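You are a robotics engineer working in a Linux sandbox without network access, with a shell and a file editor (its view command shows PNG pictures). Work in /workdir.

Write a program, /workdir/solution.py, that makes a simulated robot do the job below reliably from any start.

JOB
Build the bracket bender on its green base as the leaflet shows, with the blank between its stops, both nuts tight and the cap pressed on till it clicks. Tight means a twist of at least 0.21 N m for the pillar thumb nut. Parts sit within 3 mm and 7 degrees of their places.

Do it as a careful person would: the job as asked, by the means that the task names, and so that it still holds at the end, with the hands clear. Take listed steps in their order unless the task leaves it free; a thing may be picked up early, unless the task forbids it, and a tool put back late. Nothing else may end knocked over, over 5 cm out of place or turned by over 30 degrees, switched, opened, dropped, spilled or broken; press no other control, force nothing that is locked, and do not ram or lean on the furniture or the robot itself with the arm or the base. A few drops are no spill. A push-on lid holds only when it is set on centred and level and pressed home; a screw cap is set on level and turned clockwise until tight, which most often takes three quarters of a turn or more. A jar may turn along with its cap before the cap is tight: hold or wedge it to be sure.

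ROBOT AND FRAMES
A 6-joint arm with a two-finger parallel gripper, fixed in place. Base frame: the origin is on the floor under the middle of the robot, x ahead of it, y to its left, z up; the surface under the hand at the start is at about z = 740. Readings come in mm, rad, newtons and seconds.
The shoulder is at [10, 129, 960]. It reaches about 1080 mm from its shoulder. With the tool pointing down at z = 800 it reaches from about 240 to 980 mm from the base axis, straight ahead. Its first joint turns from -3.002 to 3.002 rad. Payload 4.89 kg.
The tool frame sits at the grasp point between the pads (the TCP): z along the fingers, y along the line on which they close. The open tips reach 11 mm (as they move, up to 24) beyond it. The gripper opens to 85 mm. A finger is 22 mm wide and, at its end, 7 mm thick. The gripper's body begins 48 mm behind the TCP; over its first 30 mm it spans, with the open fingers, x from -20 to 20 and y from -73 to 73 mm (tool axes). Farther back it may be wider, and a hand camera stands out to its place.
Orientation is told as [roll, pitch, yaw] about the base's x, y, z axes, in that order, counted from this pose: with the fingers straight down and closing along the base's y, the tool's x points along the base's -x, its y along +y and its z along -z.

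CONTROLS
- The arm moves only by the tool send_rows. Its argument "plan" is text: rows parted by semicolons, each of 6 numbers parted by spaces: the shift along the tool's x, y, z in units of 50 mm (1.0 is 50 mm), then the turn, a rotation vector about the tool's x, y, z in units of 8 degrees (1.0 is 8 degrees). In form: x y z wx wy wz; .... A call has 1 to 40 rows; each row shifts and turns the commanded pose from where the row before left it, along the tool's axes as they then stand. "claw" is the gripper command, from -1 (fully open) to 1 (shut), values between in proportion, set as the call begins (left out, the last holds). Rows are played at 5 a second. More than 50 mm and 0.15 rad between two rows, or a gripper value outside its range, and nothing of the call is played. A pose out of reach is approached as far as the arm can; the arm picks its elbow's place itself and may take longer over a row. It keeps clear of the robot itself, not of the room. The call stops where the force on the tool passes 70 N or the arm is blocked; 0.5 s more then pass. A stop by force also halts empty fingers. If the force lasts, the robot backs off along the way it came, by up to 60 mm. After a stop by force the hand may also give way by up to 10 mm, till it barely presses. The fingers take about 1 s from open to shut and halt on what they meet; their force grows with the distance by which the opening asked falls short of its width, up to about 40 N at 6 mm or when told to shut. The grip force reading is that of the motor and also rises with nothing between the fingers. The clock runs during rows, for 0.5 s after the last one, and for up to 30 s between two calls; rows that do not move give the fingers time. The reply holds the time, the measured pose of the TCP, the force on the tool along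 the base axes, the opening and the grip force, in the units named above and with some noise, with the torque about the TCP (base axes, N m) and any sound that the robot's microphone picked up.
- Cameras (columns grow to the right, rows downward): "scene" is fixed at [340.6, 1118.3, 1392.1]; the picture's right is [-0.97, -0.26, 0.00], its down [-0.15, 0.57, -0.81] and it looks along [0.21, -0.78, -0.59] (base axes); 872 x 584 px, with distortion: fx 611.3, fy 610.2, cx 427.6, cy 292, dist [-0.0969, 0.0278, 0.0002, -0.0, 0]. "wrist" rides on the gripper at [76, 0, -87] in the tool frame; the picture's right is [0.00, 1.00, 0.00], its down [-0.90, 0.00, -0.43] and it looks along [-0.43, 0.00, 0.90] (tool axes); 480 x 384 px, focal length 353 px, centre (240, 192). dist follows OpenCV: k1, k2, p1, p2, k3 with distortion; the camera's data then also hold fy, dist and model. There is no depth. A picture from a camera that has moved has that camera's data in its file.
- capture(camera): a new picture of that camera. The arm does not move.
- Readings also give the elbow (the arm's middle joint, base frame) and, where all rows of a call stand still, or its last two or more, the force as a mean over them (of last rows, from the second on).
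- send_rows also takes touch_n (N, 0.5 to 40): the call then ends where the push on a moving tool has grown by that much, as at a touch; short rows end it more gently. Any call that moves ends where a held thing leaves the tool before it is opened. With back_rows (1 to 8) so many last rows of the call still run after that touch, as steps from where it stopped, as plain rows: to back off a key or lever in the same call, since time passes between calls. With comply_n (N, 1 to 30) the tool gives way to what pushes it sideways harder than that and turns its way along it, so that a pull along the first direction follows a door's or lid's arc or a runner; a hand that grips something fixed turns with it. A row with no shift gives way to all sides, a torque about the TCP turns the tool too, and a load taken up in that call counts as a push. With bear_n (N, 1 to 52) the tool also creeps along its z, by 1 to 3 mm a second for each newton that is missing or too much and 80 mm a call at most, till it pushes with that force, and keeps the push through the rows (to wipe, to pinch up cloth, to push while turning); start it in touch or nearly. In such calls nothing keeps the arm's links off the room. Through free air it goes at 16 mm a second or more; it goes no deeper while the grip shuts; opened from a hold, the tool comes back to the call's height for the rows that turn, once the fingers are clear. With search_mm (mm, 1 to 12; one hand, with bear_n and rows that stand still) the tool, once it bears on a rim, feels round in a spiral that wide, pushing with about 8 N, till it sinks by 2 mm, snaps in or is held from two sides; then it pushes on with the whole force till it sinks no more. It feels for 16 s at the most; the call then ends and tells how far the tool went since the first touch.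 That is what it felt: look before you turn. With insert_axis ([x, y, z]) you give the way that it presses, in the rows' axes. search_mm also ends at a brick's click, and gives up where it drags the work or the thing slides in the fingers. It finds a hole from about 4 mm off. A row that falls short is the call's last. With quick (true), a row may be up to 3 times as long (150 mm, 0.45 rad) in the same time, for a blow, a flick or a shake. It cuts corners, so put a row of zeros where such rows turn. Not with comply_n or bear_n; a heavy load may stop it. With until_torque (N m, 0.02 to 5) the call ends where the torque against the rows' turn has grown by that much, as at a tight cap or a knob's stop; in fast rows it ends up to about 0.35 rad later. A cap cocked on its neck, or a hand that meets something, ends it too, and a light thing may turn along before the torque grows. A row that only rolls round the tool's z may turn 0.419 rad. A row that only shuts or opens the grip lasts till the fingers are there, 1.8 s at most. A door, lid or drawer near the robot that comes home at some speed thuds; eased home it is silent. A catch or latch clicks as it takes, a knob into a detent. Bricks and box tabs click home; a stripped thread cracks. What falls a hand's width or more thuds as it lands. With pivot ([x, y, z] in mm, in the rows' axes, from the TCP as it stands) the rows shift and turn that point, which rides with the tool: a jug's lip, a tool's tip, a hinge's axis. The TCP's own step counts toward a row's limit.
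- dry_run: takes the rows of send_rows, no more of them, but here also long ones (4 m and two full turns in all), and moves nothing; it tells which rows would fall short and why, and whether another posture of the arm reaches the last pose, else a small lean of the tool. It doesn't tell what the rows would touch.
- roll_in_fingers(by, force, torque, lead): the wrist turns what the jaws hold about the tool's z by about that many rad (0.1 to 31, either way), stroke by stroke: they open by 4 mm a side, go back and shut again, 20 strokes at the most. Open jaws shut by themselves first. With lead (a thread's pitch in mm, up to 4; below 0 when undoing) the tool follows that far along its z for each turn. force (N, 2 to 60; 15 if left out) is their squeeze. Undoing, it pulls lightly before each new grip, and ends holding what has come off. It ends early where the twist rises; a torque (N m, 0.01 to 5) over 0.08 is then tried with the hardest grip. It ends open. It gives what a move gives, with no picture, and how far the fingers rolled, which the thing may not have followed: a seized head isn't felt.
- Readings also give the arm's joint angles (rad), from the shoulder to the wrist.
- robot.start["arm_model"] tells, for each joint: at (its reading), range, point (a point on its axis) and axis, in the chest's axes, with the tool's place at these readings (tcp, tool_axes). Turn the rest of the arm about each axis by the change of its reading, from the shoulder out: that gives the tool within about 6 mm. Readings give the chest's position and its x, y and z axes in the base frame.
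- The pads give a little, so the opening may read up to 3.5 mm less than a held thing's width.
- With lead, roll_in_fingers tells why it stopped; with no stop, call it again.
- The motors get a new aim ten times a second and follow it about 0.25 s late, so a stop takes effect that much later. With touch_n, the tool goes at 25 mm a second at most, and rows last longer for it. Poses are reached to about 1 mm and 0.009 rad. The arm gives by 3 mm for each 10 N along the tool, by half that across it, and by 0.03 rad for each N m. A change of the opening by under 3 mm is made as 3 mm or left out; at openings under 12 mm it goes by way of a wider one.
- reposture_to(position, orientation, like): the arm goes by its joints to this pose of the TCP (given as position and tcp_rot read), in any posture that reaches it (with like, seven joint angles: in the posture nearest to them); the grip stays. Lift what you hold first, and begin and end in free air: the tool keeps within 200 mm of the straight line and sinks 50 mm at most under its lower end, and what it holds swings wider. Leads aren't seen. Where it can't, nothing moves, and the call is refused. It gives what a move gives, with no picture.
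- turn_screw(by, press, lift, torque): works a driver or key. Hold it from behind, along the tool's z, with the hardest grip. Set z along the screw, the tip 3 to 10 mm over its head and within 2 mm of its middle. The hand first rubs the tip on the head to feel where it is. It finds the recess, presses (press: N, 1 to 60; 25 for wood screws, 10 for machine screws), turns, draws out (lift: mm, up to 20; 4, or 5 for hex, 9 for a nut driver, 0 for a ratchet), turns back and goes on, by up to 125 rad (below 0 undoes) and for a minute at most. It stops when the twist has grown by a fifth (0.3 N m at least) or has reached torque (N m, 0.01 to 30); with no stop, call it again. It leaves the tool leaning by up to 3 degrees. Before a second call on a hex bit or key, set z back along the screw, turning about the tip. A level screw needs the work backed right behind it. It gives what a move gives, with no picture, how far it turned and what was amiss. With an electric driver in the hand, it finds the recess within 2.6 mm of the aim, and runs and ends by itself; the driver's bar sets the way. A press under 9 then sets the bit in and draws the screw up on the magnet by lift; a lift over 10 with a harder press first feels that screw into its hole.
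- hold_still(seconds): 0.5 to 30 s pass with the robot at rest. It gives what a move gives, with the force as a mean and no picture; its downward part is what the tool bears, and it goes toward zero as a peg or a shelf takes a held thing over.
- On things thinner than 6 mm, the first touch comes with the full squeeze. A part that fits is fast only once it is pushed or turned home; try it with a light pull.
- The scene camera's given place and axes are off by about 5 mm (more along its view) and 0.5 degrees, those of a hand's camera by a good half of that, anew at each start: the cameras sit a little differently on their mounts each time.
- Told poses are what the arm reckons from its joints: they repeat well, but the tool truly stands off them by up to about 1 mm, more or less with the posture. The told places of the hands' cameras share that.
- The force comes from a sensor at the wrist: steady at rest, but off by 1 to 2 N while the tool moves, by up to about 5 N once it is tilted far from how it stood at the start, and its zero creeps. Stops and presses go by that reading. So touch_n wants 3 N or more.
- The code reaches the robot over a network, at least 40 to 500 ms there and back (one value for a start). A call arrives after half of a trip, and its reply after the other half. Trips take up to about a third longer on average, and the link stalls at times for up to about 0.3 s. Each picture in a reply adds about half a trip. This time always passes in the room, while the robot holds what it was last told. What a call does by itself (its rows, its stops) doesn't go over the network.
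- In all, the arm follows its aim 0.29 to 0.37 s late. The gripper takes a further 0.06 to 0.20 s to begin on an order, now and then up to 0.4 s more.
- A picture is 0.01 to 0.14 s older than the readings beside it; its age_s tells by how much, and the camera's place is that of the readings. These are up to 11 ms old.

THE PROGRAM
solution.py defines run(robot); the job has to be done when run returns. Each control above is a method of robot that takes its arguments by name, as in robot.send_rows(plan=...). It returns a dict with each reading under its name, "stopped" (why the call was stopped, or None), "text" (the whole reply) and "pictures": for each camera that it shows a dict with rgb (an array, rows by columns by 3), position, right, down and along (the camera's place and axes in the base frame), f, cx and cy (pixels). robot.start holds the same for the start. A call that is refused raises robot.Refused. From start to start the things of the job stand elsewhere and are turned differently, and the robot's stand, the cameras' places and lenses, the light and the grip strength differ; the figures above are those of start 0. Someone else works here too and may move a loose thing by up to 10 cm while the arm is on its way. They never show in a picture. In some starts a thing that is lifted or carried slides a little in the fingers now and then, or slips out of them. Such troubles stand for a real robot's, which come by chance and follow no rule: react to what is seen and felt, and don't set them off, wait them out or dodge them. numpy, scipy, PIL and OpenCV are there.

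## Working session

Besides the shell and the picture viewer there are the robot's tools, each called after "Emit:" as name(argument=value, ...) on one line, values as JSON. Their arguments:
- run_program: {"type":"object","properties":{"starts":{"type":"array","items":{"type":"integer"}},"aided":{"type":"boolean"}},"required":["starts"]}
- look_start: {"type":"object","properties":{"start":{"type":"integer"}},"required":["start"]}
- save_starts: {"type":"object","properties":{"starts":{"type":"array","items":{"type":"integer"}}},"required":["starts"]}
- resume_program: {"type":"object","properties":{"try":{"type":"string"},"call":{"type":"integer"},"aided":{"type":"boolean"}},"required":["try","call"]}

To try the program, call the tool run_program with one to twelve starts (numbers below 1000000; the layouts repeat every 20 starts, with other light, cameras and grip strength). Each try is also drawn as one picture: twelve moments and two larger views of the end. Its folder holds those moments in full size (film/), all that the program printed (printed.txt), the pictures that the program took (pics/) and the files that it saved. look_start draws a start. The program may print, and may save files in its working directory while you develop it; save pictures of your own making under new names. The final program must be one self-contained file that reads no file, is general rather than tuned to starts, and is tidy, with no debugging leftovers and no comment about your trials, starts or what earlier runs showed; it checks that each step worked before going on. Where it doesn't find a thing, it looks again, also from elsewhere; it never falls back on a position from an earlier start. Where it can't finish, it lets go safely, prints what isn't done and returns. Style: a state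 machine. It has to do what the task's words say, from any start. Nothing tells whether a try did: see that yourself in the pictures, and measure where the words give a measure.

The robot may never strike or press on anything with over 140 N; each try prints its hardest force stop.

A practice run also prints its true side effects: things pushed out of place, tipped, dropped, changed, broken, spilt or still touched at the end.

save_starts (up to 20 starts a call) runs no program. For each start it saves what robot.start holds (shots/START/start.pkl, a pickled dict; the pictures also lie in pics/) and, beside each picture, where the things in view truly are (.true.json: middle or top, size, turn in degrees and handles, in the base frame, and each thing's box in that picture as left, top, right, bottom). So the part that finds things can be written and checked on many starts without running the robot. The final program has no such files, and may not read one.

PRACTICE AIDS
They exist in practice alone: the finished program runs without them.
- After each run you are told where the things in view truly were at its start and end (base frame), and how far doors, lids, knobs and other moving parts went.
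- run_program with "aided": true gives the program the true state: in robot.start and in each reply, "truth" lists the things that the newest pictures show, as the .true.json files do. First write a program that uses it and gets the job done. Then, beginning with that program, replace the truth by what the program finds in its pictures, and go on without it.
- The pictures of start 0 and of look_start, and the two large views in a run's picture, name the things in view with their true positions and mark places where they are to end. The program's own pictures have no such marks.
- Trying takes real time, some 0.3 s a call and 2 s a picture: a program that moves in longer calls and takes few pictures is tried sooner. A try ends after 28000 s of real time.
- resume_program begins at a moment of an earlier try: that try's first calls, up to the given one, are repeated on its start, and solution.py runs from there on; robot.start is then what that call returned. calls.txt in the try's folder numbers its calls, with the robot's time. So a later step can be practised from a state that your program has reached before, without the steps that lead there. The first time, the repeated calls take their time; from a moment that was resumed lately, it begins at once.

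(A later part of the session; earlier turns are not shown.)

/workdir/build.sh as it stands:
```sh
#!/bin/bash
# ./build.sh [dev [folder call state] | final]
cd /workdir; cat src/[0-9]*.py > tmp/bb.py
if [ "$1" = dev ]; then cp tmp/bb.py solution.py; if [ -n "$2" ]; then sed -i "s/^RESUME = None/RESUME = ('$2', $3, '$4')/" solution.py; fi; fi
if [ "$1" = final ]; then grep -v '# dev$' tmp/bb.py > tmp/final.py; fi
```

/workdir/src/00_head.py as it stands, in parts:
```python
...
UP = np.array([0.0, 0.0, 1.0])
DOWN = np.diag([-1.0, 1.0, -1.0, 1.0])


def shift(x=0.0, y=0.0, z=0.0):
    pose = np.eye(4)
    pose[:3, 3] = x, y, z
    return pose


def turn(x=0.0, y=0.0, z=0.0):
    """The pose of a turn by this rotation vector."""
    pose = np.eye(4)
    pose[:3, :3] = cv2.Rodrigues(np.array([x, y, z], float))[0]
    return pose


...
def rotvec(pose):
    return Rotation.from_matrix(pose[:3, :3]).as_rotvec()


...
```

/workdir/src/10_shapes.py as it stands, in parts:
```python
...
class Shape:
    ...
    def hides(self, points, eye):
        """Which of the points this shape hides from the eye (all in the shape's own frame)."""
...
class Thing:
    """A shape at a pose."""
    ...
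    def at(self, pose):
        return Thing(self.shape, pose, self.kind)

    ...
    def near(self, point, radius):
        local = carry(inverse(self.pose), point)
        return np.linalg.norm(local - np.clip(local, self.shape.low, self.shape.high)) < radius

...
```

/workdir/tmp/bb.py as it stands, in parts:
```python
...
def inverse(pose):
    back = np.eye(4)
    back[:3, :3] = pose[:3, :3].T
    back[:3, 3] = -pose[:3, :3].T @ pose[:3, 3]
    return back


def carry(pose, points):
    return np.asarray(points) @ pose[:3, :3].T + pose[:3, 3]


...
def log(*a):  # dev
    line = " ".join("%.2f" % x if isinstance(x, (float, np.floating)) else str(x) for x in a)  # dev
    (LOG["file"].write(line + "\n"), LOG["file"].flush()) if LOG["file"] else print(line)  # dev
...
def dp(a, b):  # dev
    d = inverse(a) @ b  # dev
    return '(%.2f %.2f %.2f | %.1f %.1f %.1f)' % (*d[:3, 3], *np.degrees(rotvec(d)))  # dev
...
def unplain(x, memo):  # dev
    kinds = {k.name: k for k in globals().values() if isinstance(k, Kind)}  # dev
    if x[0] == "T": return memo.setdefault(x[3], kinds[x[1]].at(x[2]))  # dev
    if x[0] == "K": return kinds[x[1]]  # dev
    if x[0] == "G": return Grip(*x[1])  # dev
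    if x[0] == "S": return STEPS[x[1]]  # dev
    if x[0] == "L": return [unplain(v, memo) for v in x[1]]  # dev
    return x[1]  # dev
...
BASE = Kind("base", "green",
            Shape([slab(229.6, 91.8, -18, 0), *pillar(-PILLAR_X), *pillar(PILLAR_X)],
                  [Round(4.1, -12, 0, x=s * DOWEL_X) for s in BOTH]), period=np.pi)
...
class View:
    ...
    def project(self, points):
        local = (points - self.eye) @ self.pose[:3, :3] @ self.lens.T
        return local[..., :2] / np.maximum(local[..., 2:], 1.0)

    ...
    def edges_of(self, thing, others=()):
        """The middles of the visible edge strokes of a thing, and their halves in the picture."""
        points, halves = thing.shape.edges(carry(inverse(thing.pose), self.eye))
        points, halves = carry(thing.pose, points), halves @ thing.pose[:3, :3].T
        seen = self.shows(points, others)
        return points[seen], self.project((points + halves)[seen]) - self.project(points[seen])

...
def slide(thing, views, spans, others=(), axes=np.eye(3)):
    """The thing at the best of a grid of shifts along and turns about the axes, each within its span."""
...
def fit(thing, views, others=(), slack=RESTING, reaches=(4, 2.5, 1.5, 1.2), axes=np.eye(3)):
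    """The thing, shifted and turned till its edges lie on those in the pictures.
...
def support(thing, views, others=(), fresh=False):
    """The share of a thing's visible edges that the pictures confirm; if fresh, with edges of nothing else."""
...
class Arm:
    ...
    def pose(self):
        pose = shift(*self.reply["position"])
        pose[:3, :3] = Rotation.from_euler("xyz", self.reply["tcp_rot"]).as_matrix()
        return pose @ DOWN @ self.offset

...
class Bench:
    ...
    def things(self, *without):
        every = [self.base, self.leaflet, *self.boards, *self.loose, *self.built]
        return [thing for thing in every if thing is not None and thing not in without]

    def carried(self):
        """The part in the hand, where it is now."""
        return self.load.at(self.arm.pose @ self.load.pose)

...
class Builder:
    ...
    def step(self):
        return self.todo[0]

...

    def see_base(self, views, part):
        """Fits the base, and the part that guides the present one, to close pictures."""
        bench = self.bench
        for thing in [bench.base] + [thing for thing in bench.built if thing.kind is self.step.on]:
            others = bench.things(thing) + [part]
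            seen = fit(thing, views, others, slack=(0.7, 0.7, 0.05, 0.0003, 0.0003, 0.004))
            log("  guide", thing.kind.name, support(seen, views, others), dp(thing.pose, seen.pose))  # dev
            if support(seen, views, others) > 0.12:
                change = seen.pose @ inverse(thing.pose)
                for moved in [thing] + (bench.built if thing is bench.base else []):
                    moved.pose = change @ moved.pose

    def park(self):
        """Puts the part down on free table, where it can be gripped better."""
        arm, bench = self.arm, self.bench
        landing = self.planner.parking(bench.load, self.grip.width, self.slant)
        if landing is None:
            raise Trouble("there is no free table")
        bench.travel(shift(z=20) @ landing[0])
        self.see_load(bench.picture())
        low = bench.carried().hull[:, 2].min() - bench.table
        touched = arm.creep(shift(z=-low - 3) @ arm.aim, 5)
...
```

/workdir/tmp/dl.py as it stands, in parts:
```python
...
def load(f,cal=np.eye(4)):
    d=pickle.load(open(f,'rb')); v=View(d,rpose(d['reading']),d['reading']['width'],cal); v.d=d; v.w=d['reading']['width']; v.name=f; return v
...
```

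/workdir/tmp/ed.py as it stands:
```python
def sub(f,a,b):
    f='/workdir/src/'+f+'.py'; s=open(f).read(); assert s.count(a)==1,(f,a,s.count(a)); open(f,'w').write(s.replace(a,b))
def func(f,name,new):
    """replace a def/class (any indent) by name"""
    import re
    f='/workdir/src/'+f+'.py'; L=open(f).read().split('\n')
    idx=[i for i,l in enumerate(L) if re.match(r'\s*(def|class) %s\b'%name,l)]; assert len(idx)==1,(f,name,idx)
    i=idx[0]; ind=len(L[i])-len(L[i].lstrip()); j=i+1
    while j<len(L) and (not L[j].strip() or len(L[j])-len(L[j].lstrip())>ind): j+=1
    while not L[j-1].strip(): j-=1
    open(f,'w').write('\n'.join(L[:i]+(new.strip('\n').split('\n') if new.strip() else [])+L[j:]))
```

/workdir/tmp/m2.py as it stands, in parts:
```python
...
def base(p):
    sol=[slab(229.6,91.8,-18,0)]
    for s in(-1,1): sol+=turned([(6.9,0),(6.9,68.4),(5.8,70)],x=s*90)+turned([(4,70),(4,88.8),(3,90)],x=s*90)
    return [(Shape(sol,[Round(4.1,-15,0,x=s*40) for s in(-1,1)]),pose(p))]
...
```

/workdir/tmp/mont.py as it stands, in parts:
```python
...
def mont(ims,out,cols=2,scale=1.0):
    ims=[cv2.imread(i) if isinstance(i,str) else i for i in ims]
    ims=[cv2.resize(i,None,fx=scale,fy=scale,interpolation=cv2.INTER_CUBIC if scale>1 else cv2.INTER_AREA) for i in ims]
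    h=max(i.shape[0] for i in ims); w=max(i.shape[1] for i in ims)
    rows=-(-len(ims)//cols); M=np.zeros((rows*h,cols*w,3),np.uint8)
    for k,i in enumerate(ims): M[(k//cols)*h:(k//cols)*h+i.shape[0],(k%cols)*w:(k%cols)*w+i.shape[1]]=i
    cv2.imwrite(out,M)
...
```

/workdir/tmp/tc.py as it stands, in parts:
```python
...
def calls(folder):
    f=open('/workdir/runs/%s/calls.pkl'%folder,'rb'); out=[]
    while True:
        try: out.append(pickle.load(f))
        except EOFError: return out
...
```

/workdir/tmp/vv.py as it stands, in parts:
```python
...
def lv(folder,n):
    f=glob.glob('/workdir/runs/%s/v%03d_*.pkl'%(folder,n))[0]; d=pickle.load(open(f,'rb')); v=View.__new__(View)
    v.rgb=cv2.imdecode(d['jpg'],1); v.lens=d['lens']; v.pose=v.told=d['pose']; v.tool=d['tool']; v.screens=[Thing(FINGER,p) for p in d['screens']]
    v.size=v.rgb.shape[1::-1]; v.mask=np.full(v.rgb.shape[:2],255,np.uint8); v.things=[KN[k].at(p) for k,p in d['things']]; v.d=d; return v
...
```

View /workdir/tmp/a.png

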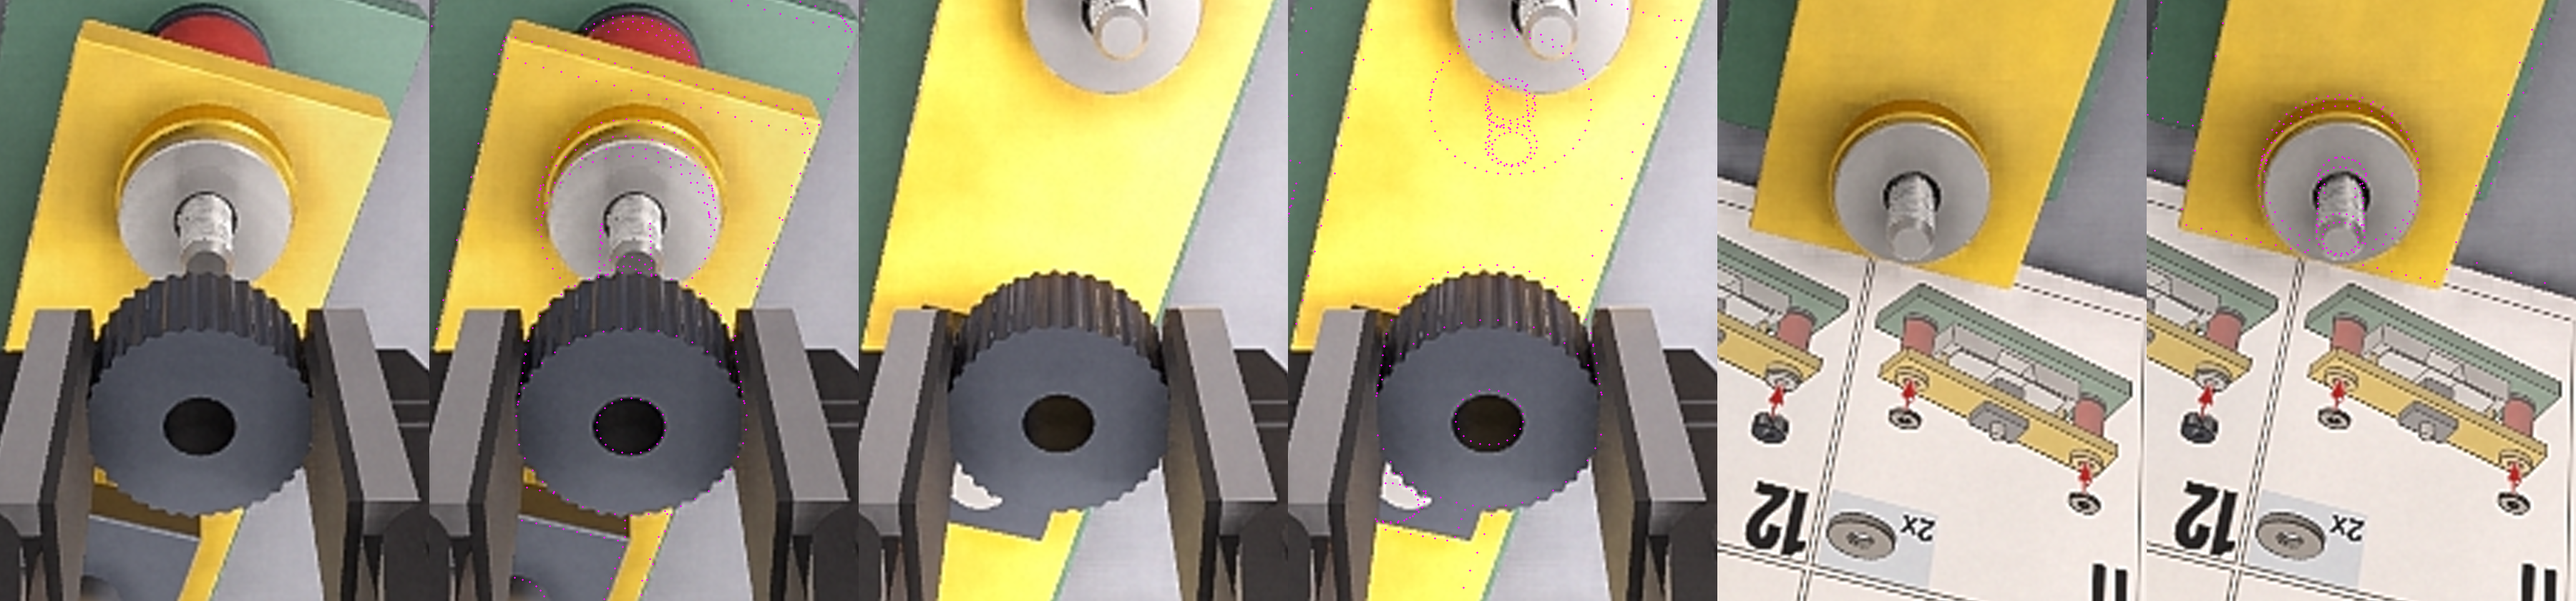

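```bash
cd /workdir; for s in 22 23 25; do echo == $s; grep -E "^(BRING|CHECK)|guide|bottom|SEARCH|check " runs/015_start$s/log.txt | awk '/BRING.*spring -90/{f=1} f' | grep -v "\[v" | cut -c1-130 | head -60; done
```

```text
== 22
BRING t=443 cpu=26 call=192 spring -90.00
  guide base 0.56 (-0.13 0.07 0.00 | 0.0 -0.0 -0.2)
  bottom True [-0.26 -0.1   0.48] 0.00 [0.8, -0.2, 0.4]
CHECK t=472 cpu=26 call=200 spring -90.00
  guide base 0.58 (-0.07 0.10 0.00 | -0.0 -0.0 -0.1)
  check 0.77 (-0.39 0.12 0.05 | -0.0 0.0 -0.0) raised 0.68 (-1.09 0.18 1.09 | 0.2 2.0 0.0)
BRING t=492 cpu=27 call=210 spring 90.00
  guide base 0.40 (-0.07 -0.08 0.00 | -0.0 0.0 -0.0)
  bottom True [0.79 0.32 0.78] 0.00 [0.3, 0.8, 1.7]
CHECK t=520 cpu=27 call=218 spring 90.00
  guide base 0.30 (0.32 -0.09 0.01 | -0.0 -0.0 0.1)
  check 0.81 (0.22 0.11 0.28 | -0.0 0.0 -0.0) raised 0.70 (-0.68 0.07 0.67 | -0.1 1.8 -0.0)
BRING t=542 cpu=27 call=227 plate 0
  guide base 0.00 (0.00 0.00 0.00 | -0.0 0.0 -0.0)
  bottom False [ 0.05 -0.05  0.41] 0.00 [-2.0, -0.8, 3.4]
CHECK t=565 cpu=28 call=234 plate 0
  guide base 0.41 (0.18 0.10 -0.01 | -0.0 0.0 0.0)
  check 0.52 (0.01 -0.31 0.37 | 0.0 -0.0 -0.2) raised 0.49 (0.01 -0.23 0.81 | 0.2 -0.7 -0.1)
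BRING t=583 cpu=28 call=242 bush -90.00
  guide base 0.48 (-0.18 0.06 -0.00 | -0.0 -0.0 -0.1)
  bottom False [-0.09  0.06  0.36] 0.00 [-0.7, -0.3, 5.0]
CHECK t=603 cpu=29 call=249 bush -90.00
  guide base 0.53 (-0.14 -0.10 -0.00 | -0.0 -0.0 -0.0)
  check 0.54 (-0.14 0.03 -0.02 | 0.0 -0.0 0.0) raised 0.52 (-0.31 0.05 -0.08 | 0.2 1.3 0.0)
BRING t=621 cpu=29 call=257 bush 90.00
  guide base 0.30 (0.11 0.07 0.00 | -0.0 -0.0 0.1)
  bottom False [-0.22 -0.1   0.36] 0.00 [0.2, 0.2, 4.4]
CHECK t=642 cpu=29 call=264 bush 90.00
  guide base 0.32 (0.04 -0.20 0.00 | -0.0 -0.0 0.1)
  check 0.55 (0.18 -0.13 0.06 | 0.0 -0.0 -0.0) raised 0.55 (0.23 0.08 0.83 | 0.7 -0.8 0.0)
BRING t=660 cpu=30 call=272 punch 0
  guide base 0.27 (-0.05 0.14 -0.00 | -0.0 -0.0 0.1)
  guide plate 0.19 (-0.13 0.03 -0.00 | 0.0 0.0 -0.2)
  bottom False [-0.24  0.47  1.29] 0.00 [-1.0, -1.4, 4.3]
CHECK t=679 cpu=30 call=279 punch 0
  guide base 0.33 (0.23 0.07 0.00 | -0.0 0.0 -0.0)
  guide plate 0.22 (0.10 -0.02 0.01 | -0.0 0.0 -0.0)
  check 0.52 (-0.18 0.37 0.22 | -0.0 -0.0 -0.2) raised 0.48 (0.13 0.06 1.26 | -0.3 -0.1 -0.2)
BRING t=696 cpu=30 call=287 washer -90.00
  guide base 0.39 (-0.20 0.04 0.00 | -0.0 -0.0 -0.1)
  bottom False [-0.03  0.15  0.76] 0.53 [0.0, 0.2, 2.7]
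CHECK t=713 cpu=31 call=294 washer -90.00
  guide base 0.43 (-0.27 -0.11 -0.00 | -0.0 -0.0 0.0)
  check 0.81 (-0.15 0.10 0.01 | -0.0 -0.0 0.0) raised 0.84 (0.01 0.08 -0.10 | -0.2 -2.4 0.0)
BRING t=730 cpu=31 call=302 washer 90.00
  guide base 0.22 (0.08 -0.36 0.00 | -0.0 -0.0 0.3)
  bottom False [ 0.59  0.28 -0.3 ] 0.00 [4.4, 0.0, 4.1]
CHECK t=748 cpu=31 call=309 washer 90.00
  guide base 0.22 (0.59 -0.08 0.00 | -0.0 -0.0 0.1)
  check 0.50 (0.19 -0.20 0.07 | -0.0 -0.0 -0.0) raised 0.76 (0.08 -0.14 7.13 | -0.7 1.2 0.0)
  check 0.37 (0.28 -0.09 -0.03 | 0.0 0.0 0.0) raised 0.38 (0.22 -0.02 4.90 | 0.4 0.6 0.0)
BRING t=778 cpu=32 call=321 nut -90.00
  guide base 0.23 (0.37 -0.01 0.00 | 0.0 0.0 -0.3)
  bottom True [0.   0.6  6.68] 0.00 [0.3, -0.6, 0.1]
CHECK t=815 cpu=32 call=329 nut -90.00
  guide base 0.21 (-0.51 -0.80 0.00 | 0.0 -0.0 0.0)
  check 0.11 (-0.01 -0.01 -0.00 | 0.0 0.0 0.0) raised 0.15 (-0.06 -1.16 47.44 | -1.3 -0.6 0.0)
  check 0.08 (0.00 0.09 0.07 | -0.0 -0.0 -0.0) raised 0.12 (-0.14 -0.83 46.57 | 0.6 -0.3 -0.0)
BRING t=874 cpu=38 call=355 nut -90.00
  guide base 0.06 (0.13 -0.88 0.02 | -0.0 0.0 -0.2)
== 23
BRING t=415 cpu=23 call=192 spring -90.00
  guide base 0.53 (-0.54 0.08 -0.00 | 0.0 0.0 0.2)
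  bottom True [ 0.07 -0.14  0.66] 0.00 [0.6, -0.5, 0.9]
CHECK t=443 cpu=23 call=200 spring -90.00
  guide base 0.50 (0.30 -0.48 0.00 | 0.0 0.0 -0.1)
  check 0.60 (-0.42 -0.01 0.01 | -0.0 0.0 0.0) raised 0.65 (-0.96 0.23 0.04 | 0.2 0.7 -0.0)
BRING t=462 cpu=24 call=209 spring 90.00
  guide base 0.35 (-0.31 0.50 -0.00 | 0.0 0.0 0.0)
  bottom False [ 0.1  -0.35 -0.05] 0.00 [-1.5, -0.2, 5.1]
CHECK t=491 cpu=24 call=217 spring 90.00
  guide base 0.30 (0.39 0.08 0.01 | 0.0 0.0 -0.1)
  check 0.71 (0.00 0.13 0.14 | -0.0 0.1 0.0) raised 0.75 (-0.46 0.12 0.81 | -0.0 0.5 -0.0)
BRING t=510 cpu=24 call=226 plate 0
  guide base 0.00 (0.00 0.00 0.00 | 0.0 -0.0 0.0)
  bottom True [ 0.07 -0.48  1.59] 0.00 [-0.4, -0.8, -2.3]
CHECK t=531 cpu=25 call=233 plate 0
  guide base 0.41 (0.47 -0.13 -0.00 | -0.0 0.0 0.1)
  check 0.50 (-0.31 0.08 0.74 | -0.0 -0.0 -0.0) raised 0.35 (-0.22 -0.10 3.11 | 0.0 -1.3 -0.2)
BRING t=548 cpu=25 call=241 bush -90.00
  guide base 0.38 (-0.55 -0.04 0.00 | 0.0 0.0 0.1)
  bottom True [ 0.21 -0.22  0.6 ] 0.00 [-0.2, -0.3, 1.1]
CHECK t=567 cpu=26 call=248 bush -90.00
  guide base 0.47 (-0.10 -0.24 0.00 | 0.0 0.0 -0.0)
  check 0.46 (0.28 0.11 0.09 | 0.0 -0.0 -0.0) raised 0.47 (0.22 0.37 1.21 | 1.0 -0.6 0.0)
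BRING t=584 cpu=26 call=256 bush 90.00
  guide base 0.23 (0.26 0.16 0.00 | 0.0 -0.0 -0.1)
  bottom True [-0.19  0.29  1.02] 0.00 [-0.1, -0.8, 1.0]
CHECK t=603 cpu=26 call=263 bush 90.00
  guide base 0.29 (0.14 0.11 0.00 | 0.0 0.0 0.0)
  check 0.45 (0.12 0.21 0.01 | -0.0 -0.0 -0.0) raised 0.43 (-0.24 0.22 0.90 | 0.3 1.3 -0.0)
BRING t=620 cpu=27 call=271 punch 0
  guide base 0.24 (0.12 -0.28 0.00 | -0.0 -0.0 -0.0)
  guide plate 0.17 (0.27 0.15 0.01 | 0.0 0.0 -0.0)
  bottom True [0.19 0.32 1.95] 0.00 [0.5, -0.8, -2.5]
CHECK t=637 cpu=27 call=278 punch 0
  guide base 0.32 (-0.47 0.00 0.00 | 0.0 0.0 0.1)
  guide plate 0.20 (0.02 0.17 0.01 | -0.0 0.0 -0.1)
  check 0.46 (0.88 0.02 0.50 | -0.0 0.0 0.0) raised 0.49 (-0.34 -0.27 2.26 | -0.3 0.8 -0.1)
BRING t=653 cpu=27 call=286 washer -90.00
  guide base 0.35 (-0.01 -0.30 0.00 | -0.0 0.0 -0.1)
  bottom False [ 0.29 -0.27  0.38] 0.00 [-1.0, -0.6, 5.8]
CHECK t=670 cpu=27 call=293 washer -90.00
  guide base 0.36 (0.01 0.22 -0.00 | 0.0 0.0 0.1)
  check 0.63 (0.31 -0.12 0.19 | -0.0 -0.0 -0.0) raised 0.81 (-0.03 -0.03 2.13 | -0.2 -2.0 -0.0)
BRING t=686 cpu=28 call=301 washer 90.00
  guide base 0.19 (-0.37 0.38 0.00 | -0.0 -0.0 0.0)
  bottom True [ 0.13 -0.46 14.5 ] 0.00 [1.5, -1.2, 0.4]
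  SEARCH [-0.18 -0.37  0.11]
CHECK t=709 cpu=28 call=310 washer 90.00
  guide base 0.17 (0.17 0.06 0.00 | 0.0 0.0 0.0)
  check 0.17 (-0.07 -0.10 -0.05 | 0.0 0.0 0.0) raised 0.31 (-0.05 -0.10 10.51 | -0.5 3.0 -0.0)
  check 0.25 (0.10 0.02 -0.05 | 0.0 -0.0 0.0) raised 0.22 (-0.12 0.14 16.81 | 0.4 0.9 -0.0)
== 25
BRING t=480 cpu=22 call=198 spring -90.00
  guide base 0.49 (-0.56 -0.37 -0.00 | -0.0 0.0 0.1)
  bottom False [0.73 0.11 0.67] 0.00 [-1.9, 0.8, 5.0]
CHECK t=509 cpu=23 call=206 spring -90.00
  guide base 0.50 (0.46 0.09 0.00 | 0.0 0.0 0.0)
  check 0.73 (-0.22 0.03 0.14 | 0.0 0.0 -0.0) raised 0.74 (-0.77 0.05 1.63 | -0.1 0.5 -0.0)
BRING t=531 cpu=24 call=215 spring 90.00
  guide base 0.36 (0.02 0.22 0.00 | 0.0 0.0 -0.1)
  bottom True [0.03 0.34 1.04] 0.00 [-0.2, -0.1, 0.4]
CHECK t=561 cpu=24 call=223 spring 90.00
  guide base 0.33 (0.41 0.07 0.00 | 0.0 0.0 -0.1)
  check 0.74 (-0.15 0.25 0.09 | -0.0 0.0 -0.0) raised 0.75 (-0.50 0.24 1.00 | -0.0 0.3 0.0)
BRING t=584 cpu=24 call=232 plate 0
  guide base 0.00 (0.00 0.00 0.00 | 0.0 0.0 -0.0)
  bottom False [-0.1  -0.33  1.4 ] 0.00 [-2.1, 0.1, 4.0]
CHECK t=607 cpu=24 call=239 plate 0
  guide base 0.35 (-0.24 -0.23 0.00 | -0.0 0.0 0.1)
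  check 0.49 (0.16 -0.07 0.51 | 0.0 -0.1 -0.1) raised 0.34 (0.31 -0.13 2.39 | 0.6 -1.6 -0.1)
BRING t=625 cpu=25 call=247 bush -90.00
  guide base 0.44 (-0.30 0.16 -0.00 | -0.0 0.0 0.2)
  bottom True [-0.05 -0.16  0.85] 0.00 [-0.7, 0.2, 0.2]
CHECK t=646 cpu=25 call=254 bush -90.00
  guide base 0.49 (0.10 0.28 -0.00 | 0.0 0.0 0.1)
  check 0.50 (0.27 0.08 0.09 | 0.0 -0.0 0.0) raised 0.50 (0.03 0.11 0.73 | 0.1 0.4 0.0)
BRING t=665 cpu=26 call=262 bush 90.00
  guide base 0.26 (-0.04 -0.53 0.00 | 0.0 -0.0 -0.2)
  bottom True [ 0.27 -0.1   0.95] 0.00 [0.4, 0.5, 0.7]
CHECK t=686 cpu=26 call=269 bush 90.00
  guide base 0.30 (0.33 0.03 0.00 | 0.0 -0.0 -0.1)
  check 0.50 (0.16 0.01 0.06 | 0.0 -0.0 0.0) raised 0.49 (0.11 0.19 1.45 | 0.8 -0.8 0.0)
BRING t=706 cpu=26 call=277 punch 0
  guide base 0.54 (-0.12 -0.05 0.03 | -0.0 -0.0 -0.0)
  guide plate 0.37 (0.18 -0.07 0.01 | 0.0 -0.0 -0.0)
  bottom True [-0.17  0.08 35.05] 0.00 [0.0, 1.0, -2.7]
  SEARCH [-0.66  2.47  3.27]
CHECK t=729 cpu=27 call=286 punch 0
  guide base 0.56 (-0.01 0.18 0.03 | -0.0 -0.0 0.0)
  guide plate 0.41 (-0.45 0.06 0.00 | -0.0 0.0 0.1)
  check 0.50 (0.40 -0.05 0.21 | 0.0 0.0 -0.3) raised 0.43 (-0.28 0.25 1.91 | 0.6 0.7 0.0)
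BRING t=747 cpu=27 call=294 washer -90.00
  guide base 0.30 (-0.15 -0.19 -0.00 | -0.0 -0.0 0.0)
  bottom False [ 0.17 -0.37  0.38] 0.50 [0.2, 0.8, 2.3]
CHECK t=764 cpu=27 call=301 washer -90.00
  guide base 0.38 (-0.24 0.10 0.00 | 0.0 0.0 0.1)
  check 0.76 (-0.05 -0.17 -0.05 | 0.0 0.0 0.0) raised 0.76 (-0.06 -0.17 -0.23 | 0.1 -0.2 -0.0)
BRING t=783 cpu=28 call=309 washer 90.00
  guide base 0.16 (0.22 -0.09 -0.00 | -0.0 0.0 -0.0)
  bottom False [-0.31 -0.23  1.83] 0.50 [1.0, 0.3, 0.9]
```

```bash
cd /workdir/tmp; cat >> ../src/10_shapes.py <<'E'


class Stack:
    """Things that move as one, as a shape in the frame of the first of them."""

    def __init__(self, things):
        self.things = [thing.at(inverse(things[0].pose) @ thing.pose) for thing in things]
        self.middle, self.points = things[0].shape.middle, things[0].shape.points
        self.seen = []

    def edges(self, eye):
        for earlier, edges in self.seen:
            if np.linalg.norm(earlier - eye) < 2:
                return edges
        found = []
        for thing in self.things:
            points, halves = thing.shape.edges(carry(inverse(thing.pose), eye))
            points, halves = carry(thing.pose, points), halves @ thing.pose[:3, :3].T
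            for other in self.things:
                if other is not thing and len(points):
                    back = inverse(other.pose)
                    seen = ~other.shape.hides(carry(back, points), carry(back, eye))
                    points, halves = points[seen], halves[seen]
            found.append((points, halves))
        self.seen.append((eye, tuple(map(np.vstack, zip(*found)))))
        return self.seen[-1][1]
E
cd ..; ./build.sh; cd tmp; cat > t31.py <<'E'
from vv import *
import time
for f in sys.argv[1:]:
    first=None
    for p in sorted(glob.glob('/workdir/runs/%s/v0*_*.pkl'%f)):
        n=int(p.split('/')[-1][1:4])
        if not ('check' in p or 'load' in p) or n>76: continue
        v=lv(f,n); base=[t for t in v.things if t.kind is BASE][0]
        if first is None: first=base.pose
        built=[t for t in v.things[:-1] if t.kind.band and base.near(t.middle,1)]
        others=[t for t in v.things if t is not base and t not in built]
        t0=time.time()
        st=Thing(Stack([base]+built),base.pose)
        s0=support(st,[v],others)
        a=fit(slide(st,[v],(4,4,0,0,0,0.02),others),[v],others,slack=(2,2,0.05,3e-4,3e-4,0.01),reaches=(2.5,1.5,1.2))
        print(n,p.split('_')[-1][:-4],v.things[-1].kind.name,len(built),'model',dp(first,base.pose),'%.2f'%s0,'-> %.2f'%support(a,[v],others),dp(first,a.pose),'%.1fs'%(time.time()-t0))
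E
python t31.py 015_start22 | sed 's/| -*0.0 -*0.0//g'
```

```text
16 load dowel 0 model (0.00 0.00 0.00  0.0) 0.39 -> 0.48 (0.29 0.06 0.01  -0.2) 0.0s
17 check dowel 0 model (0.17 0.10 0.02  -0.2) 0.68 -> 0.68 (0.17 0.11 0.03  -0.1) 0.0s
19 load dowel 1 model (0.17 0.10 0.02  -0.2) 0.24 -> 0.27 (0.60 0.09 0.01  -0.1) 0.0s
20 check dowel 1 model (0.34 -0.00 0.01  0.0) 0.54 -> 0.56 (0.46 0.13 -0.01  -0.0) 0.0s
22 load die 2 model (0.34 -0.00 0.01  0.0) 0.12 -> 0.13 (1.49 -0.44 0.00  0.2) 0.0s
23 check die 2 model (0.24 -0.00 0.00  -0.1) 0.50 -> 0.49 (0.27 -0.44 -0.00  0.1) 0.0s
25 load stop 3 model (0.24 -0.00 0.00  -0.1) 0.60 -> 0.60 (0.32 -0.11 0.00  0.0) 0.0s
26 check stop 3 model (0.40 -0.13 0.00  0.1) 0.74 -> 0.74 (0.40 -0.18 0.01  0.1) 0.0s
28 load stop 4 model (0.40 -0.13 0.00  0.1) 0.52 -> 0.73 (0.04 0.11 0.02  -0.2) 0.0s
29 check stop 4 model (0.33 0.19 0.02  -0.1) 0.77 -> 0.76 (0.34 0.16 0.03  -0.1) 0.0s
31 load blank 5 model (0.33 0.19 0.02  -0.1) 0.33 -> 0.33 (0.59 0.14 0.01  -0.2) 0.0s
32 check blank 5 model (0.30 0.12 0.01  -0.1) 0.75 -> 0.71 (0.70 0.13 -0.01  -0.1) 0.0s
34 load spring seat 6 model (0.30 0.12 0.01  -0.1) 0.78 -> 0.78 (0.31 -0.13 0.01  -0.2) 0.0s
35 check spring seat 6 model (0.41 -0.30 0.00  -0.2) 0.81 -> 0.81 (0.36 -0.28 0.01  -0.2) 0.0s
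37 load spring seat 7 model (0.41 -0.30 0.00  -0.2) 0.72 -> 0.79 (0.45 -0.16 -0.00  -0.1) 0.0s
38 check spring seat 7 model (0.46 -0.07 0.01  0.1) 0.76 -> 0.76 (0.47 0.09 0.01  -0.0) 0.0s
40 load spring 8 model (0.46 -0.07 0.01  0.1) 0.73 -> 0.80 (0.34 -0.04 0.01  -0.2) 0.0s
41 check spring 8 model (0.26 0.10 0.01  -0.2) 0.79 -> 0.78 (0.42 0.19 0.02  -0.1) 0.0s
43 load spring 9 model (0.26 0.10 0.01  -0.2) 0.72 -> 0.75 (0.18 -0.40 0.01  0.0) 0.0s
44 check spring 9 model (0.51 -0.07 0.02  -0.1) 0.76 -> 0.78 (0.42 -0.24 0.03  -0.1) 0.0s
46 load plate 10 model (0.51 -0.07 0.02  -0.1) 0.29 -> 0.29 (0.69 0.11 0.02  -0.2) 0.0s
47 check plate 10 model (0.69 0.03 0.01  -0.1) 0.58 -> 0.58 (0.87 0.02 0.01  -0.1) 0.0s
49 load bush 11 model (0.69 0.03 0.01  -0.1) 0.73 -> 0.80 (0.67 0.19 0.02  -0.2) 0.0s
50 check bush 11 model (0.38 -0.02 0.01  -0.3) 0.78 -> 0.79 (0.46 -0.04 0.02  -0.3) 0.0s
52 load bush 12 model (0.38 -0.02 0.01  -0.3) 0.52 -> 0.56 (0.61 -0.11 0.01  -0.1) 0.0s
53 check bush 12 model (0.53 -0.15 0.02  -0.1) 0.46 -> 0.47 (0.62 -0.18 0.01 | -0.1 -0.0 -0.1) 0.0s
55 load punch 13 model (0.53 -0.15 0.02  -0.1) 0.61 -> 0.62 (0.25 0.02 0.03 | -0.1 -0.0 -0.1) 0.0s
56 check punch 13 model (0.72 0.06 0.02  -0.1) 0.71 -> 0.69 (0.46 0.07 0.04 | -0.1 -0.0 -0.1) 0.0s
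58 load washer 14 model (0.72 0.06 0.02  -0.1) 0.70 -> 0.79 (0.45 0.34 0.03 | -0.1 -0.0 -0.1) 0.0s
59 check washer 14 model (0.24 -0.02 0.02 | -0.1 -0.0 -0.2) 0.68 -> 0.73 (-0.49 0.00 0.03 | -0.1 -0.0 -0.1) 0.1s
61 load washer 15 model (0.24 -0.02 0.02 | -0.1 -0.0 -0.2) 0.56 -> 0.57 (0.34 -0.10 0.05 | -0.1 -0.0 -0.0) 0.0s
62 check washer 15 model (0.92 -0.45 0.02 | -0.1 -0.0 0.2) 0.33 -> 0.37 (0.92 0.49 0.03 | -0.1 -0.0 -0.6) 0.0s
63 check washer 15 model (0.92 -0.45 0.02 | -0.1 -0.0 0.2) 0.47 -> 0.53 (0.74 -0.08 0.03 | -0.1 -0.0 -0.6) 0.0s
65 load nut 16 model (0.92 -0.45 0.02 | -0.1 -0.0 0.2) 0.33 -> 0.44 (-2.80 0.28 0.03 | -0.1 -0.0 0.1) 0.1s
66 check nut 16 model (0.74 -1.29 0.02 | -0.1 -0.0 -0.0) 0.22 -> 0.25 (5.16 2.31 0.02 | -0.1 -0.0 -1.3) 0.1s
67 check nut 16 model (0.74 -1.29 0.02 | -0.1 -0.0 -0.0) 0.23 -> 0.26 (-1.30 -1.58 0.02 | -0.1 -0.0 1.1) 0.1s
75 load nut 17 model (0.74 -1.29 0.02 | -0.1 -0.0 -0.0) 0.08 -> 0.12 (2.65 -5.27 0.02 | -0.1 -0.0 -0.1) 0.1s
76 check nut 13 model (1.22 -2.07 0.02 | -0.1 -0.0 -0.2) 0.14 -> 0.17 (-1.26 -5.50 0.02 | -0.1 -0.0 -0.9) 0.1s
```

```bash
cd /workdir/tmp; cat > t32.py <<'E'
from vv import *
ims=[]
f=sys.argv[1]
for n in sys.argv[2:]:
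    v=lv(f,int(n)); base=[t for t in v.things if t.kind is BASE][0]
    built=[t for t in v.things if t.kind.band and base.near(t.middle,1)]
    im=cv2.resize(v.rgb[:,:,::-1],None,fx=2.4,fy=2.4,interpolation=cv2.INTER_CUBIC)
    st=Thing(Stack([base]+built),base.pose)
    p=v.project(v.edges_of(st)[0])
    for q in p: cv2.circle(im,(int((q[0]+.5)*2.4),int((q[1]+.5)*2.4)),1,(255,0,255),-1)
    ims.append(im[:750,300:850])
mont(ims,'a.png',4)
E
python t32.py 015_start22 59 61 62 65
```

```text
(no output)
```

View /workdir/tmp/a.png

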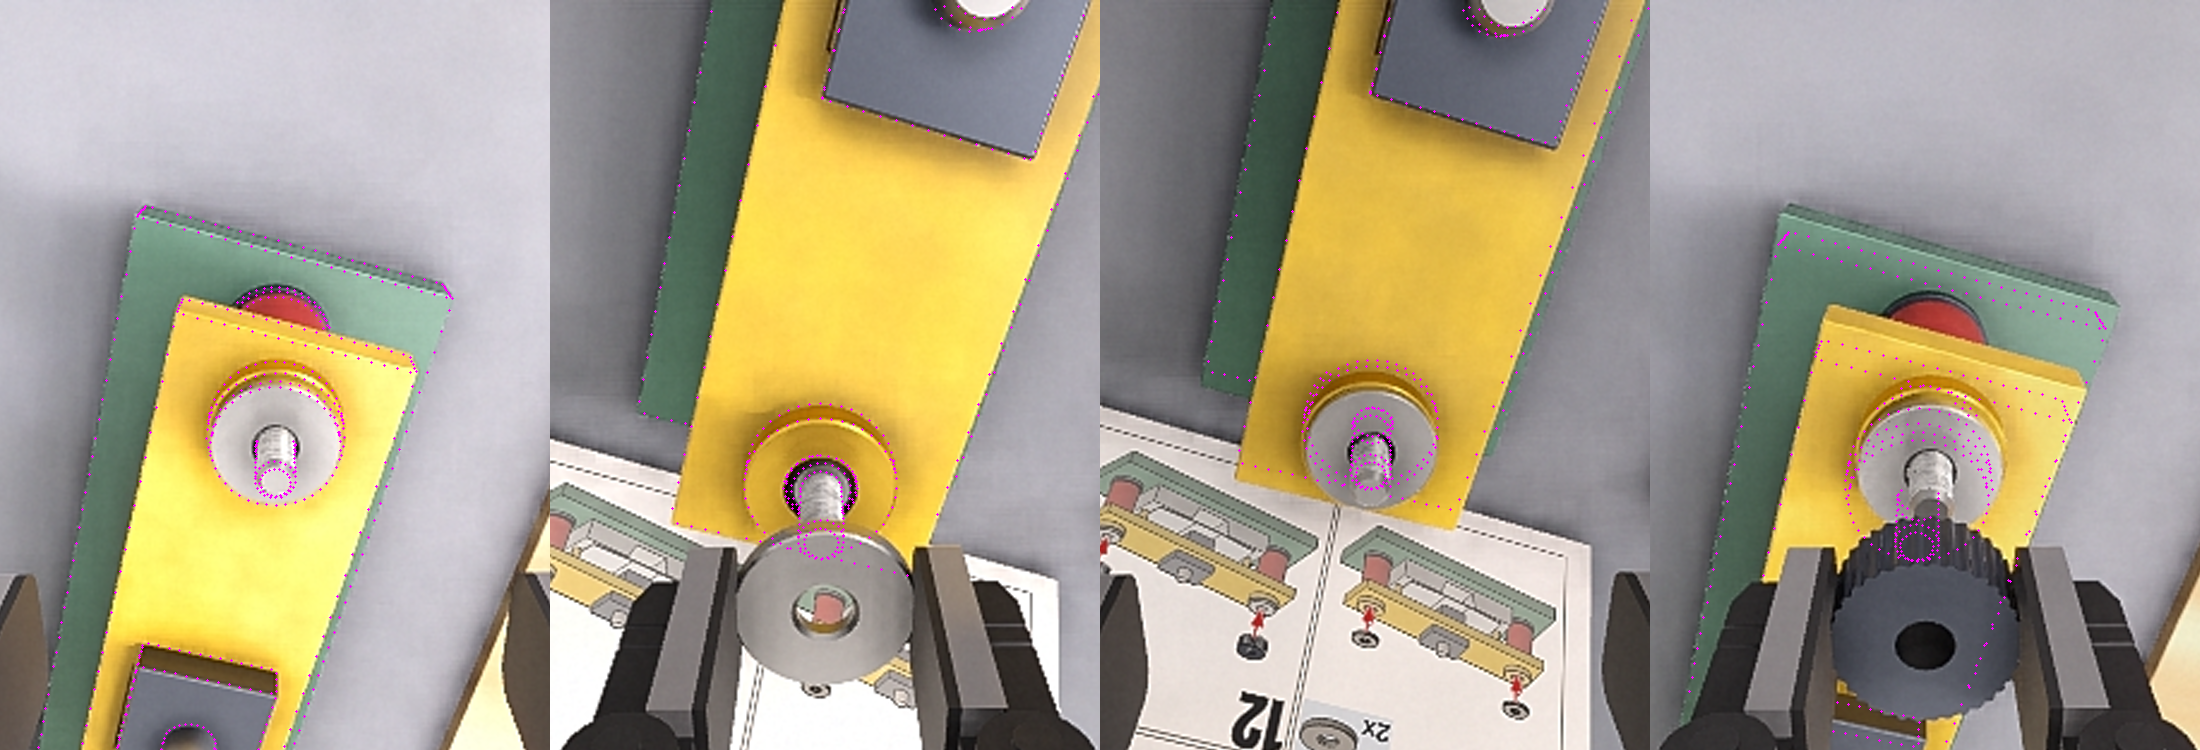

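```bash
cd /workdir/tmp; cat tc.py; python tc.py 015_start22 300 327; python - <<'E'
import pickle
f=open('/workdir/runs/015_start22/calls.pkl','rb')
while True:
    try: n,name,k,r=pickle.load(f)
    except EOFError: break
    if 300<=n<=324 and name=='capture': print(n,{a:b for a,b in r['pictures']['wrist'].items() if a in('position','age_s','along')})
    elif 300<=n<=324: print(n,name,r.get('position'),r.get('tcp_rot'),r.get('time_s'), r.get('stopped'))
E
```

```text
# reconstruct commanded pose and compare with readings
from dl import *
def calls(folder):
    f=open('/workdir/runs/%s/calls.pkl'%folder,'rb'); out=[]
    while True:
        try: out.append(pickle.load(f))
        except EOFError: return out
if __name__=='__main__':
    C=calls(sys.argv[1]); lo,hi=int(sys.argv[2]),int(sys.argv[3]); cmd=rpose(pickle.load(open('/workdir/runs/%s/first.pkl'%sys.argv[1],'rb')))
    for n,name,k,r in C:
        if name=='send_rows':
            rows=[np.array(x.split(),float) for x in k['plan'].split(';')]
            for x in rows: cmd=cmd@shift(*x[:3]*50)@turn(*x[3:]*np.radians(8))
            p=rpose(r)
            if lo<=n<=hi: print(n,len(rows),{a:round(b,2) for a,b in k.items() if a not in('plan','insert_axis')},'last',np.round(rows[-1][:3]*50,1),'err',np.round(p[:3,3]-cmd[:3,3],1),np.round(1000*rotvec(p@inverse(cmd))),'F',r['ft_force'],r['stopped'] or '')
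            if r['stopped']: cmd=p
300 14 {'touch_n': 6} last [ 0.  -0.   2.6] err [ 0.4 -0.9  2. ] [-2.  5.  2.] F [0.9, -0.3, 0.4] 
301 1 {'claw': 1.0} last [0. 0. 0.] err [ 0.4 -0.9  2.2] [-0.  3.  2.] F [0.8, 0.2, 0.7] 
302 7 {'touch_n': 25} last [-0. -0. -3.] err [ 0.4 -1.3  1.8] [-2.  5.  2.] F [0.4, -1.0, 0.0] 
303 20 {} last [0. 0. 0.] err [-0.3 -0.4 -0. ] [-5.  5.  1.] F [-0.3, 0.4, 0.3] 
305 6 {} last [0. 0. 0.] err [-0.7  0.1  0.2] [-3.  0.  4.] F [0.1, -0.7, 0.3] 
306 4 {'touch_n': 6} last [-0.   0.   2.5] err [-0.6 -0.5 -0.2] [-3.  0.  4.] F [1.2, 0.3, -0.4] 
307 21 {'touch_n': 8} last [-0.   0.   1.2] err [ 0.  -0.3  2.1] [ 1. -7.  6.] F [4.4, 0.0, 4.1] 
308 1 {'claw': 0.18} last [0. 0. 0.] err [ 0.  -0.3  2. ] [-1. -3.  6.] F [0.8, -0.7, 0.1] 
309 2 {} last [ -0.    0.  -22.6] err [-1.1  0.  -0.1] [-2. -3.  6.] F [0.8, 0.0, -0.5] 
310 6 {'claw': -0.6} last [0. 0. 0.] err [-1.1  0.1  0.6] [-2. -3.  3.] F [1.3, 0.2, 0.0] 
312 16 {'claw': -1.0} last [0. 0. 0.] err [-1.1 -0.2 -0.2] [-4.  1.  4.] F [-0.1, 0.1, 0.1] 
314 20 {'claw': -1.0} last [0. 0. 0.] err [-1.2  0.   0.8] [-7. -3.  0.] F [0.8, -0.4, 0.2] 
316 20 {'claw': -0.69} last [0. 0. 0.] err [ 1.  -1.3  3.1] [-1.  2. -1.] F [1.8, -0.3, 0.3] 
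318 6 {'claw': 0.01} last [0. 0. 0.] err [ 0.2 -0.8  2.2] [-5. -0.  4.] F [0.5, 0.3, 0.4] 
319 16 {'touch_n': 6} last [ 0.  -0.   2.5] err [ 0.4 -1.   3.5] [-5. -0.  4.] F [0.8, 0.0, 0.3] 
320 1 {'claw': 1.0} last [0. 0. 0.] err [ 0.5 -1.   3.7] [-5. -1.  4.] F [0.6, 0.3, -0.1] 
321 7 {'touch_n': 25} last [ 0. -0. -3.] err [ 0.4 -0.7  3.5] [-5. -1.  4.] F [1.0, 0.0, 0.1] 
322 20 {} last [0. 0. 0.] err [-0.5 -0.4  1.7] [-4. -1.  3.] F [0.6, -0.3, 0.0] 
324 6 {} last [0. 0. 0.] err [-0.4 -1.   2. ] [-7. -1.  1.] F [0.3, -0.4, -0.9] 
325 4 {'touch_n': 6} last [-0.   0.   2.6] err [ 0.2 -1.   2.2] [-7. -1.  1.] F [1.1, 0.4, -0.7] 
326 18 {'touch_n': 8} last [-0.   0.   1.3] err [ 0.2 -0.8 11.9] [-10.  -0.  -1.] F [0.3, -0.6, 0.1] stopped in row 14: the force on the tool changed by as much as was asked; the commanded pose now lies on the row's line, as far along as the tool got
300 send_rows [526.1, 8.5, 780.9] [0.005, 0.004, -0.323] 726.4 None
301 send_rows [526.1, 8.5, 781.1] [0.007, 0.003, -0.323] 728.1 None
302 send_rows [526.1, 8.0, 801.7] [0.005, 0.004, -0.323] 730.4 None
303 send_rows [697.4, 375.5, 889.2] [0.002, 0.002, 0.342] 735.5 None
304 {'position': array([625.8, 350.6, 976.3]), 'along': array([ 0.4024,  0.146 , -0.9037]), 'age_s': 0.119}
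305 send_rows [696.6, 375.4, 885.4] [0.0, -0.004, 0.347] 738.0 None
306 send_rows [696.8, 374.9, 875.0] [0.0, -0.004, 0.347] 739.7 None
307 send_rows [697.6, 375.2, 851.9] [0.0, -0.007, 0.347] 744.8 None
308 send_rows [697.6, 375.2, 851.8] [0.0, -0.003, 0.347] 747.1 None
309 send_rows [696.5, 375.4, 894.9] [0.0, -0.003, 0.347] 748.4 None
310 send_rows [696.5, 375.4, 910.6] [0.0, -0.003, 0.344] 750.5 None
311 {'position': array([624.7, 350.5, 997. ]), 'along': array([ 0.4076,  0.1469, -0.9013]), 'age_s': 0.117}
312 send_rows [699.5, 367.5, 915.0] [-0.004, 0.0, -0.888] 755.4 None
313 {'position': array([ 652.2,  428. , 1002. ]), 'along': array([ 0.2674, -0.3362, -0.9031]), 'age_s': 0.117}
314 send_rows [701.0, 382.3, 916.8] [-0.004, 0.0, 0.908] 760.7 None
315 {'position': array([ 654.3,  323. , 1003.6]), 'along': array([ 0.2667,  0.3372, -0.9028]), 'age_s': 0.122}
316 send_rows [599.7, -48.9, 837.7] [0.004, 0.007, -0.379] 767.0 None
317 {'position': array([529.4, -20.2, 924.9]), 'along': array([ 0.3945, -0.1534, -0.906 ]), 'age_s': 0.1}
318 send_rows [597.0, -47.4, 817.9] [-0.003, -0.004, -0.372] 769.5 None
319 send_rows [597.3, -47.6, 778.5] [-0.003, -0.004, -0.372] 773.6 None
320 send_rows [597.4, -47.6, 778.7] [-0.003, -0.005, -0.372] 775.7 None
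321 send_rows [597.2, -47.3, 799.5] [-0.003, -0.005, -0.372] 777.9 None
322 send_rows [523.0, 361.2, 892.5] [-0.005, -0.001, 0.351] 783.0 None
323 {'position': array([451. , 335.9, 979.1]), 'along': array([ 0.4064,  0.1446, -0.9022]), 'age_s': 0.098}
324 send_rows [535.1, 361.7, 893.7] [-0.004, 0.002, 0.34] 785.6 None
```

```bash
cd /workdir/tmp; python - <<'E'
from ed import *
func('00_head','inverse','')
sub('00_head','DOWN = np.diag([-1.0, 1.0, -1.0, 1.0])\n','DOWN = np.diag([-1.0, 1.0, -1.0, 1.0])\ninverse = np.linalg.inv\n')
s=open('/workdir/src/00_head.py').read().replace('\n\n\n\n\n','\n\n\n'); open('/workdir/src/00_head.py','w').write(s)
sub('05_dev','    if x[0] == "T": return memo.setdefault(x[3], kinds[x[1]].at(x[2]))  # dev','    if x[0] == "T": return memo.setdefault(x[3], kinds[x[1]].at(shift(*x[2][:3, 3]) @ turn(*rotvec(x[2]))))  # dev')
func('80_build','see_base','''
    def see_base(self, views, part):
        """Fits the base with all that is built on it, then the part that guides the present one, to close pictures."""
        bench = self.bench
        stack, others = bench.stack(), bench.things(bench.base, *bench.built) + [part]
        slack = (0.7, 0.7, 0.05, 0.0003, 0.0003, 0.004)
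        near, far = (fit(guess, views, others, slack, (2.5, 2, 1.5, 1.2))
                     for guess in (stack, slide(stack, views, (8, 8, 0, 0, 0, 0.05), others)))
        score, seen = max((support(near, views, others), near), (support(far, views, others) - 0.15, far),
                          key=lambda pair: pair[0])
        log("  stack", support(near, views, others), dp(stack.pose, near.pose), "far", support(far, views, others), dp(stack.pose, far.pose))  # dev
        if score > 0.3:
            bench.move_base(seen.pose)
        for guide in (thing for thing in bench.built if thing.kind is self.step.on):
            others = bench.things(guide) + [part]
            seen = fit(guide, views, others, slack)
            log("  guide", guide.kind.name, support(seen, views, others), dp(guide.pose, seen.pose))  # dev
            if support(seen, views, others) > 0.12:
                guide.pose = seen.pose
        return score
''')
sub('60_bench','''    def carried(self):''','''    def stack(self):
        """The base and all that is built on it, as one thing."""
        return Thing(Stack([self.base, *self.built]), self.base.pose)

    def move_base(self, pose):
        change = pose @ inverse(self.base.pose)
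        for thing in [self.base, *self.built]:
            thing.pose = change @ thing.pose

    def carried(self):''')
E
cd ..; grep -E "^CHOOSE" runs/015_start22/log.txt | tail -8
./build.sh dev 015_start22 280 choose; python tmp/lint.py
```

```text
CHOOSE t=681 cpu=30 call=281 washer -90.00
CHOOSE t=715 cpu=31 call=296 washer 90.00
CHOOSE t=761 cpu=32 call=315 nut -90.00
CHOOSE t=831 cpu=32 call=337 nut -90.00
CHOOSE t=852 cpu=38 call=349 nut -90.00
CHOOSE t=928 cpu=39 call=371 nut -90.00
CHOOSE t=948 cpu=42 call=383 nut -90.00
CHOOSE t=958 cpu=45 call=385 nut -90.00
```

```bash
cd /workdir; ./build.sh dev 015_start22 281 choose; python tmp/lint.py; grep -n "^RESUME" solution.py
```

```text
139:RESUME = ('015_start22', 281, 'choose')  # dev
```

Emit:
resume_program(try="015_start22", call=281)

```text
start 22: the program ran to its end; ended at 1210 s after 95 calls; force stops 0; side effects: none; picture: runs/016_start22/film.png
truly, at the start (base frame, mm): bender base middle [609.0, 368.0, 794.0], turned -175.0 degrees; channel die middle [663.0, 557.0, 761.0], turned -84.0 degrees; scribed bracket blank middle [595.0, 550.0, 762.0], turned -84.0 degrees; punch plate middle [672.0, 50.0, 763.0], turned -90.0 degrees; forming punch middle [631.0, 209.0, 767.0], turned -172.0 degrees; steel dowel middle [648.0, 653.0, 764.0], turned -156.0 degrees; blank stop middle [525.0, 515.0, 763.0], turned -84.0 degrees; spring seat middle [520.0, 689.0, 759.0], turned -84.0 degrees; urethane spring middle [591.0, 684.0, 771.0], turned -84.0 degrees; guide bush middle [525.0, 110.0, 759.0], turned -67.0 degrees; pillar washer middle [526.0, 8.0, 759.0], turned -90.0 degrees; steel dowel middle [520.0, 602.0, 764.0], turned -44.0 degrees; blank stop middle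 [528.0, 485.0, 763.0], turned -84.0 degrees; spring seat middle [526.0, 637.0, 759.0], turned -84.0 degrees; urethane spring middle [651.0, 710.0, 771.0], turned 81.0 degrees; guide bush middle [598.0, 64.0, 759.0], turned -90.0 degrees
truly, at the end (base frame, mm): bender base middle [609.0, 368.0, 794.0], turned -175.0 degrees; channel die middle [609.0, 367.0, 770.0], turned -175.0 degrees; punch plate middle [609.0, 368.0, 814.0], turned 4.0 degrees; forming punch middle [609.0, 368.0, 815.0], turned -176.0 degrees; urethane spring middle [519.0, 361.0, 785.0], turned -113.0 degrees; guide bush middle [519.0, 361.0, 818.0], turned -40.0 degrees; pillar washer middle [699.0, 375.0, 830.0], turned -53.0 degrees; spring seat middle [519.0, 361.0, 760.0], turned -115.0 degrees; guide bush middle [699.0, 375.0, 818.0], turned -66.0 degrees; pillar washer middle [520.0, 361.0, 830.0], turned -58.0 degrees; striking cap middle [609.0, 368.0, 841.0], turned -55.0 degrees; pillar thumb nut middle [699.0, 376.0, 840.0], turned -119.0 degrees; pillar thumb nut middle [519.0, 361.0, 840.0], turned -117.0 degrees; bender leaflet middle [847.0, 266.0, 873.0], turned -88.0 degrees; die parts board middle [592.0, 598.0, 752.0], turned -84.0 degrees; punch parts board middle [600.0, 50.0, 752.0], turned -90.0 degrees
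done
```

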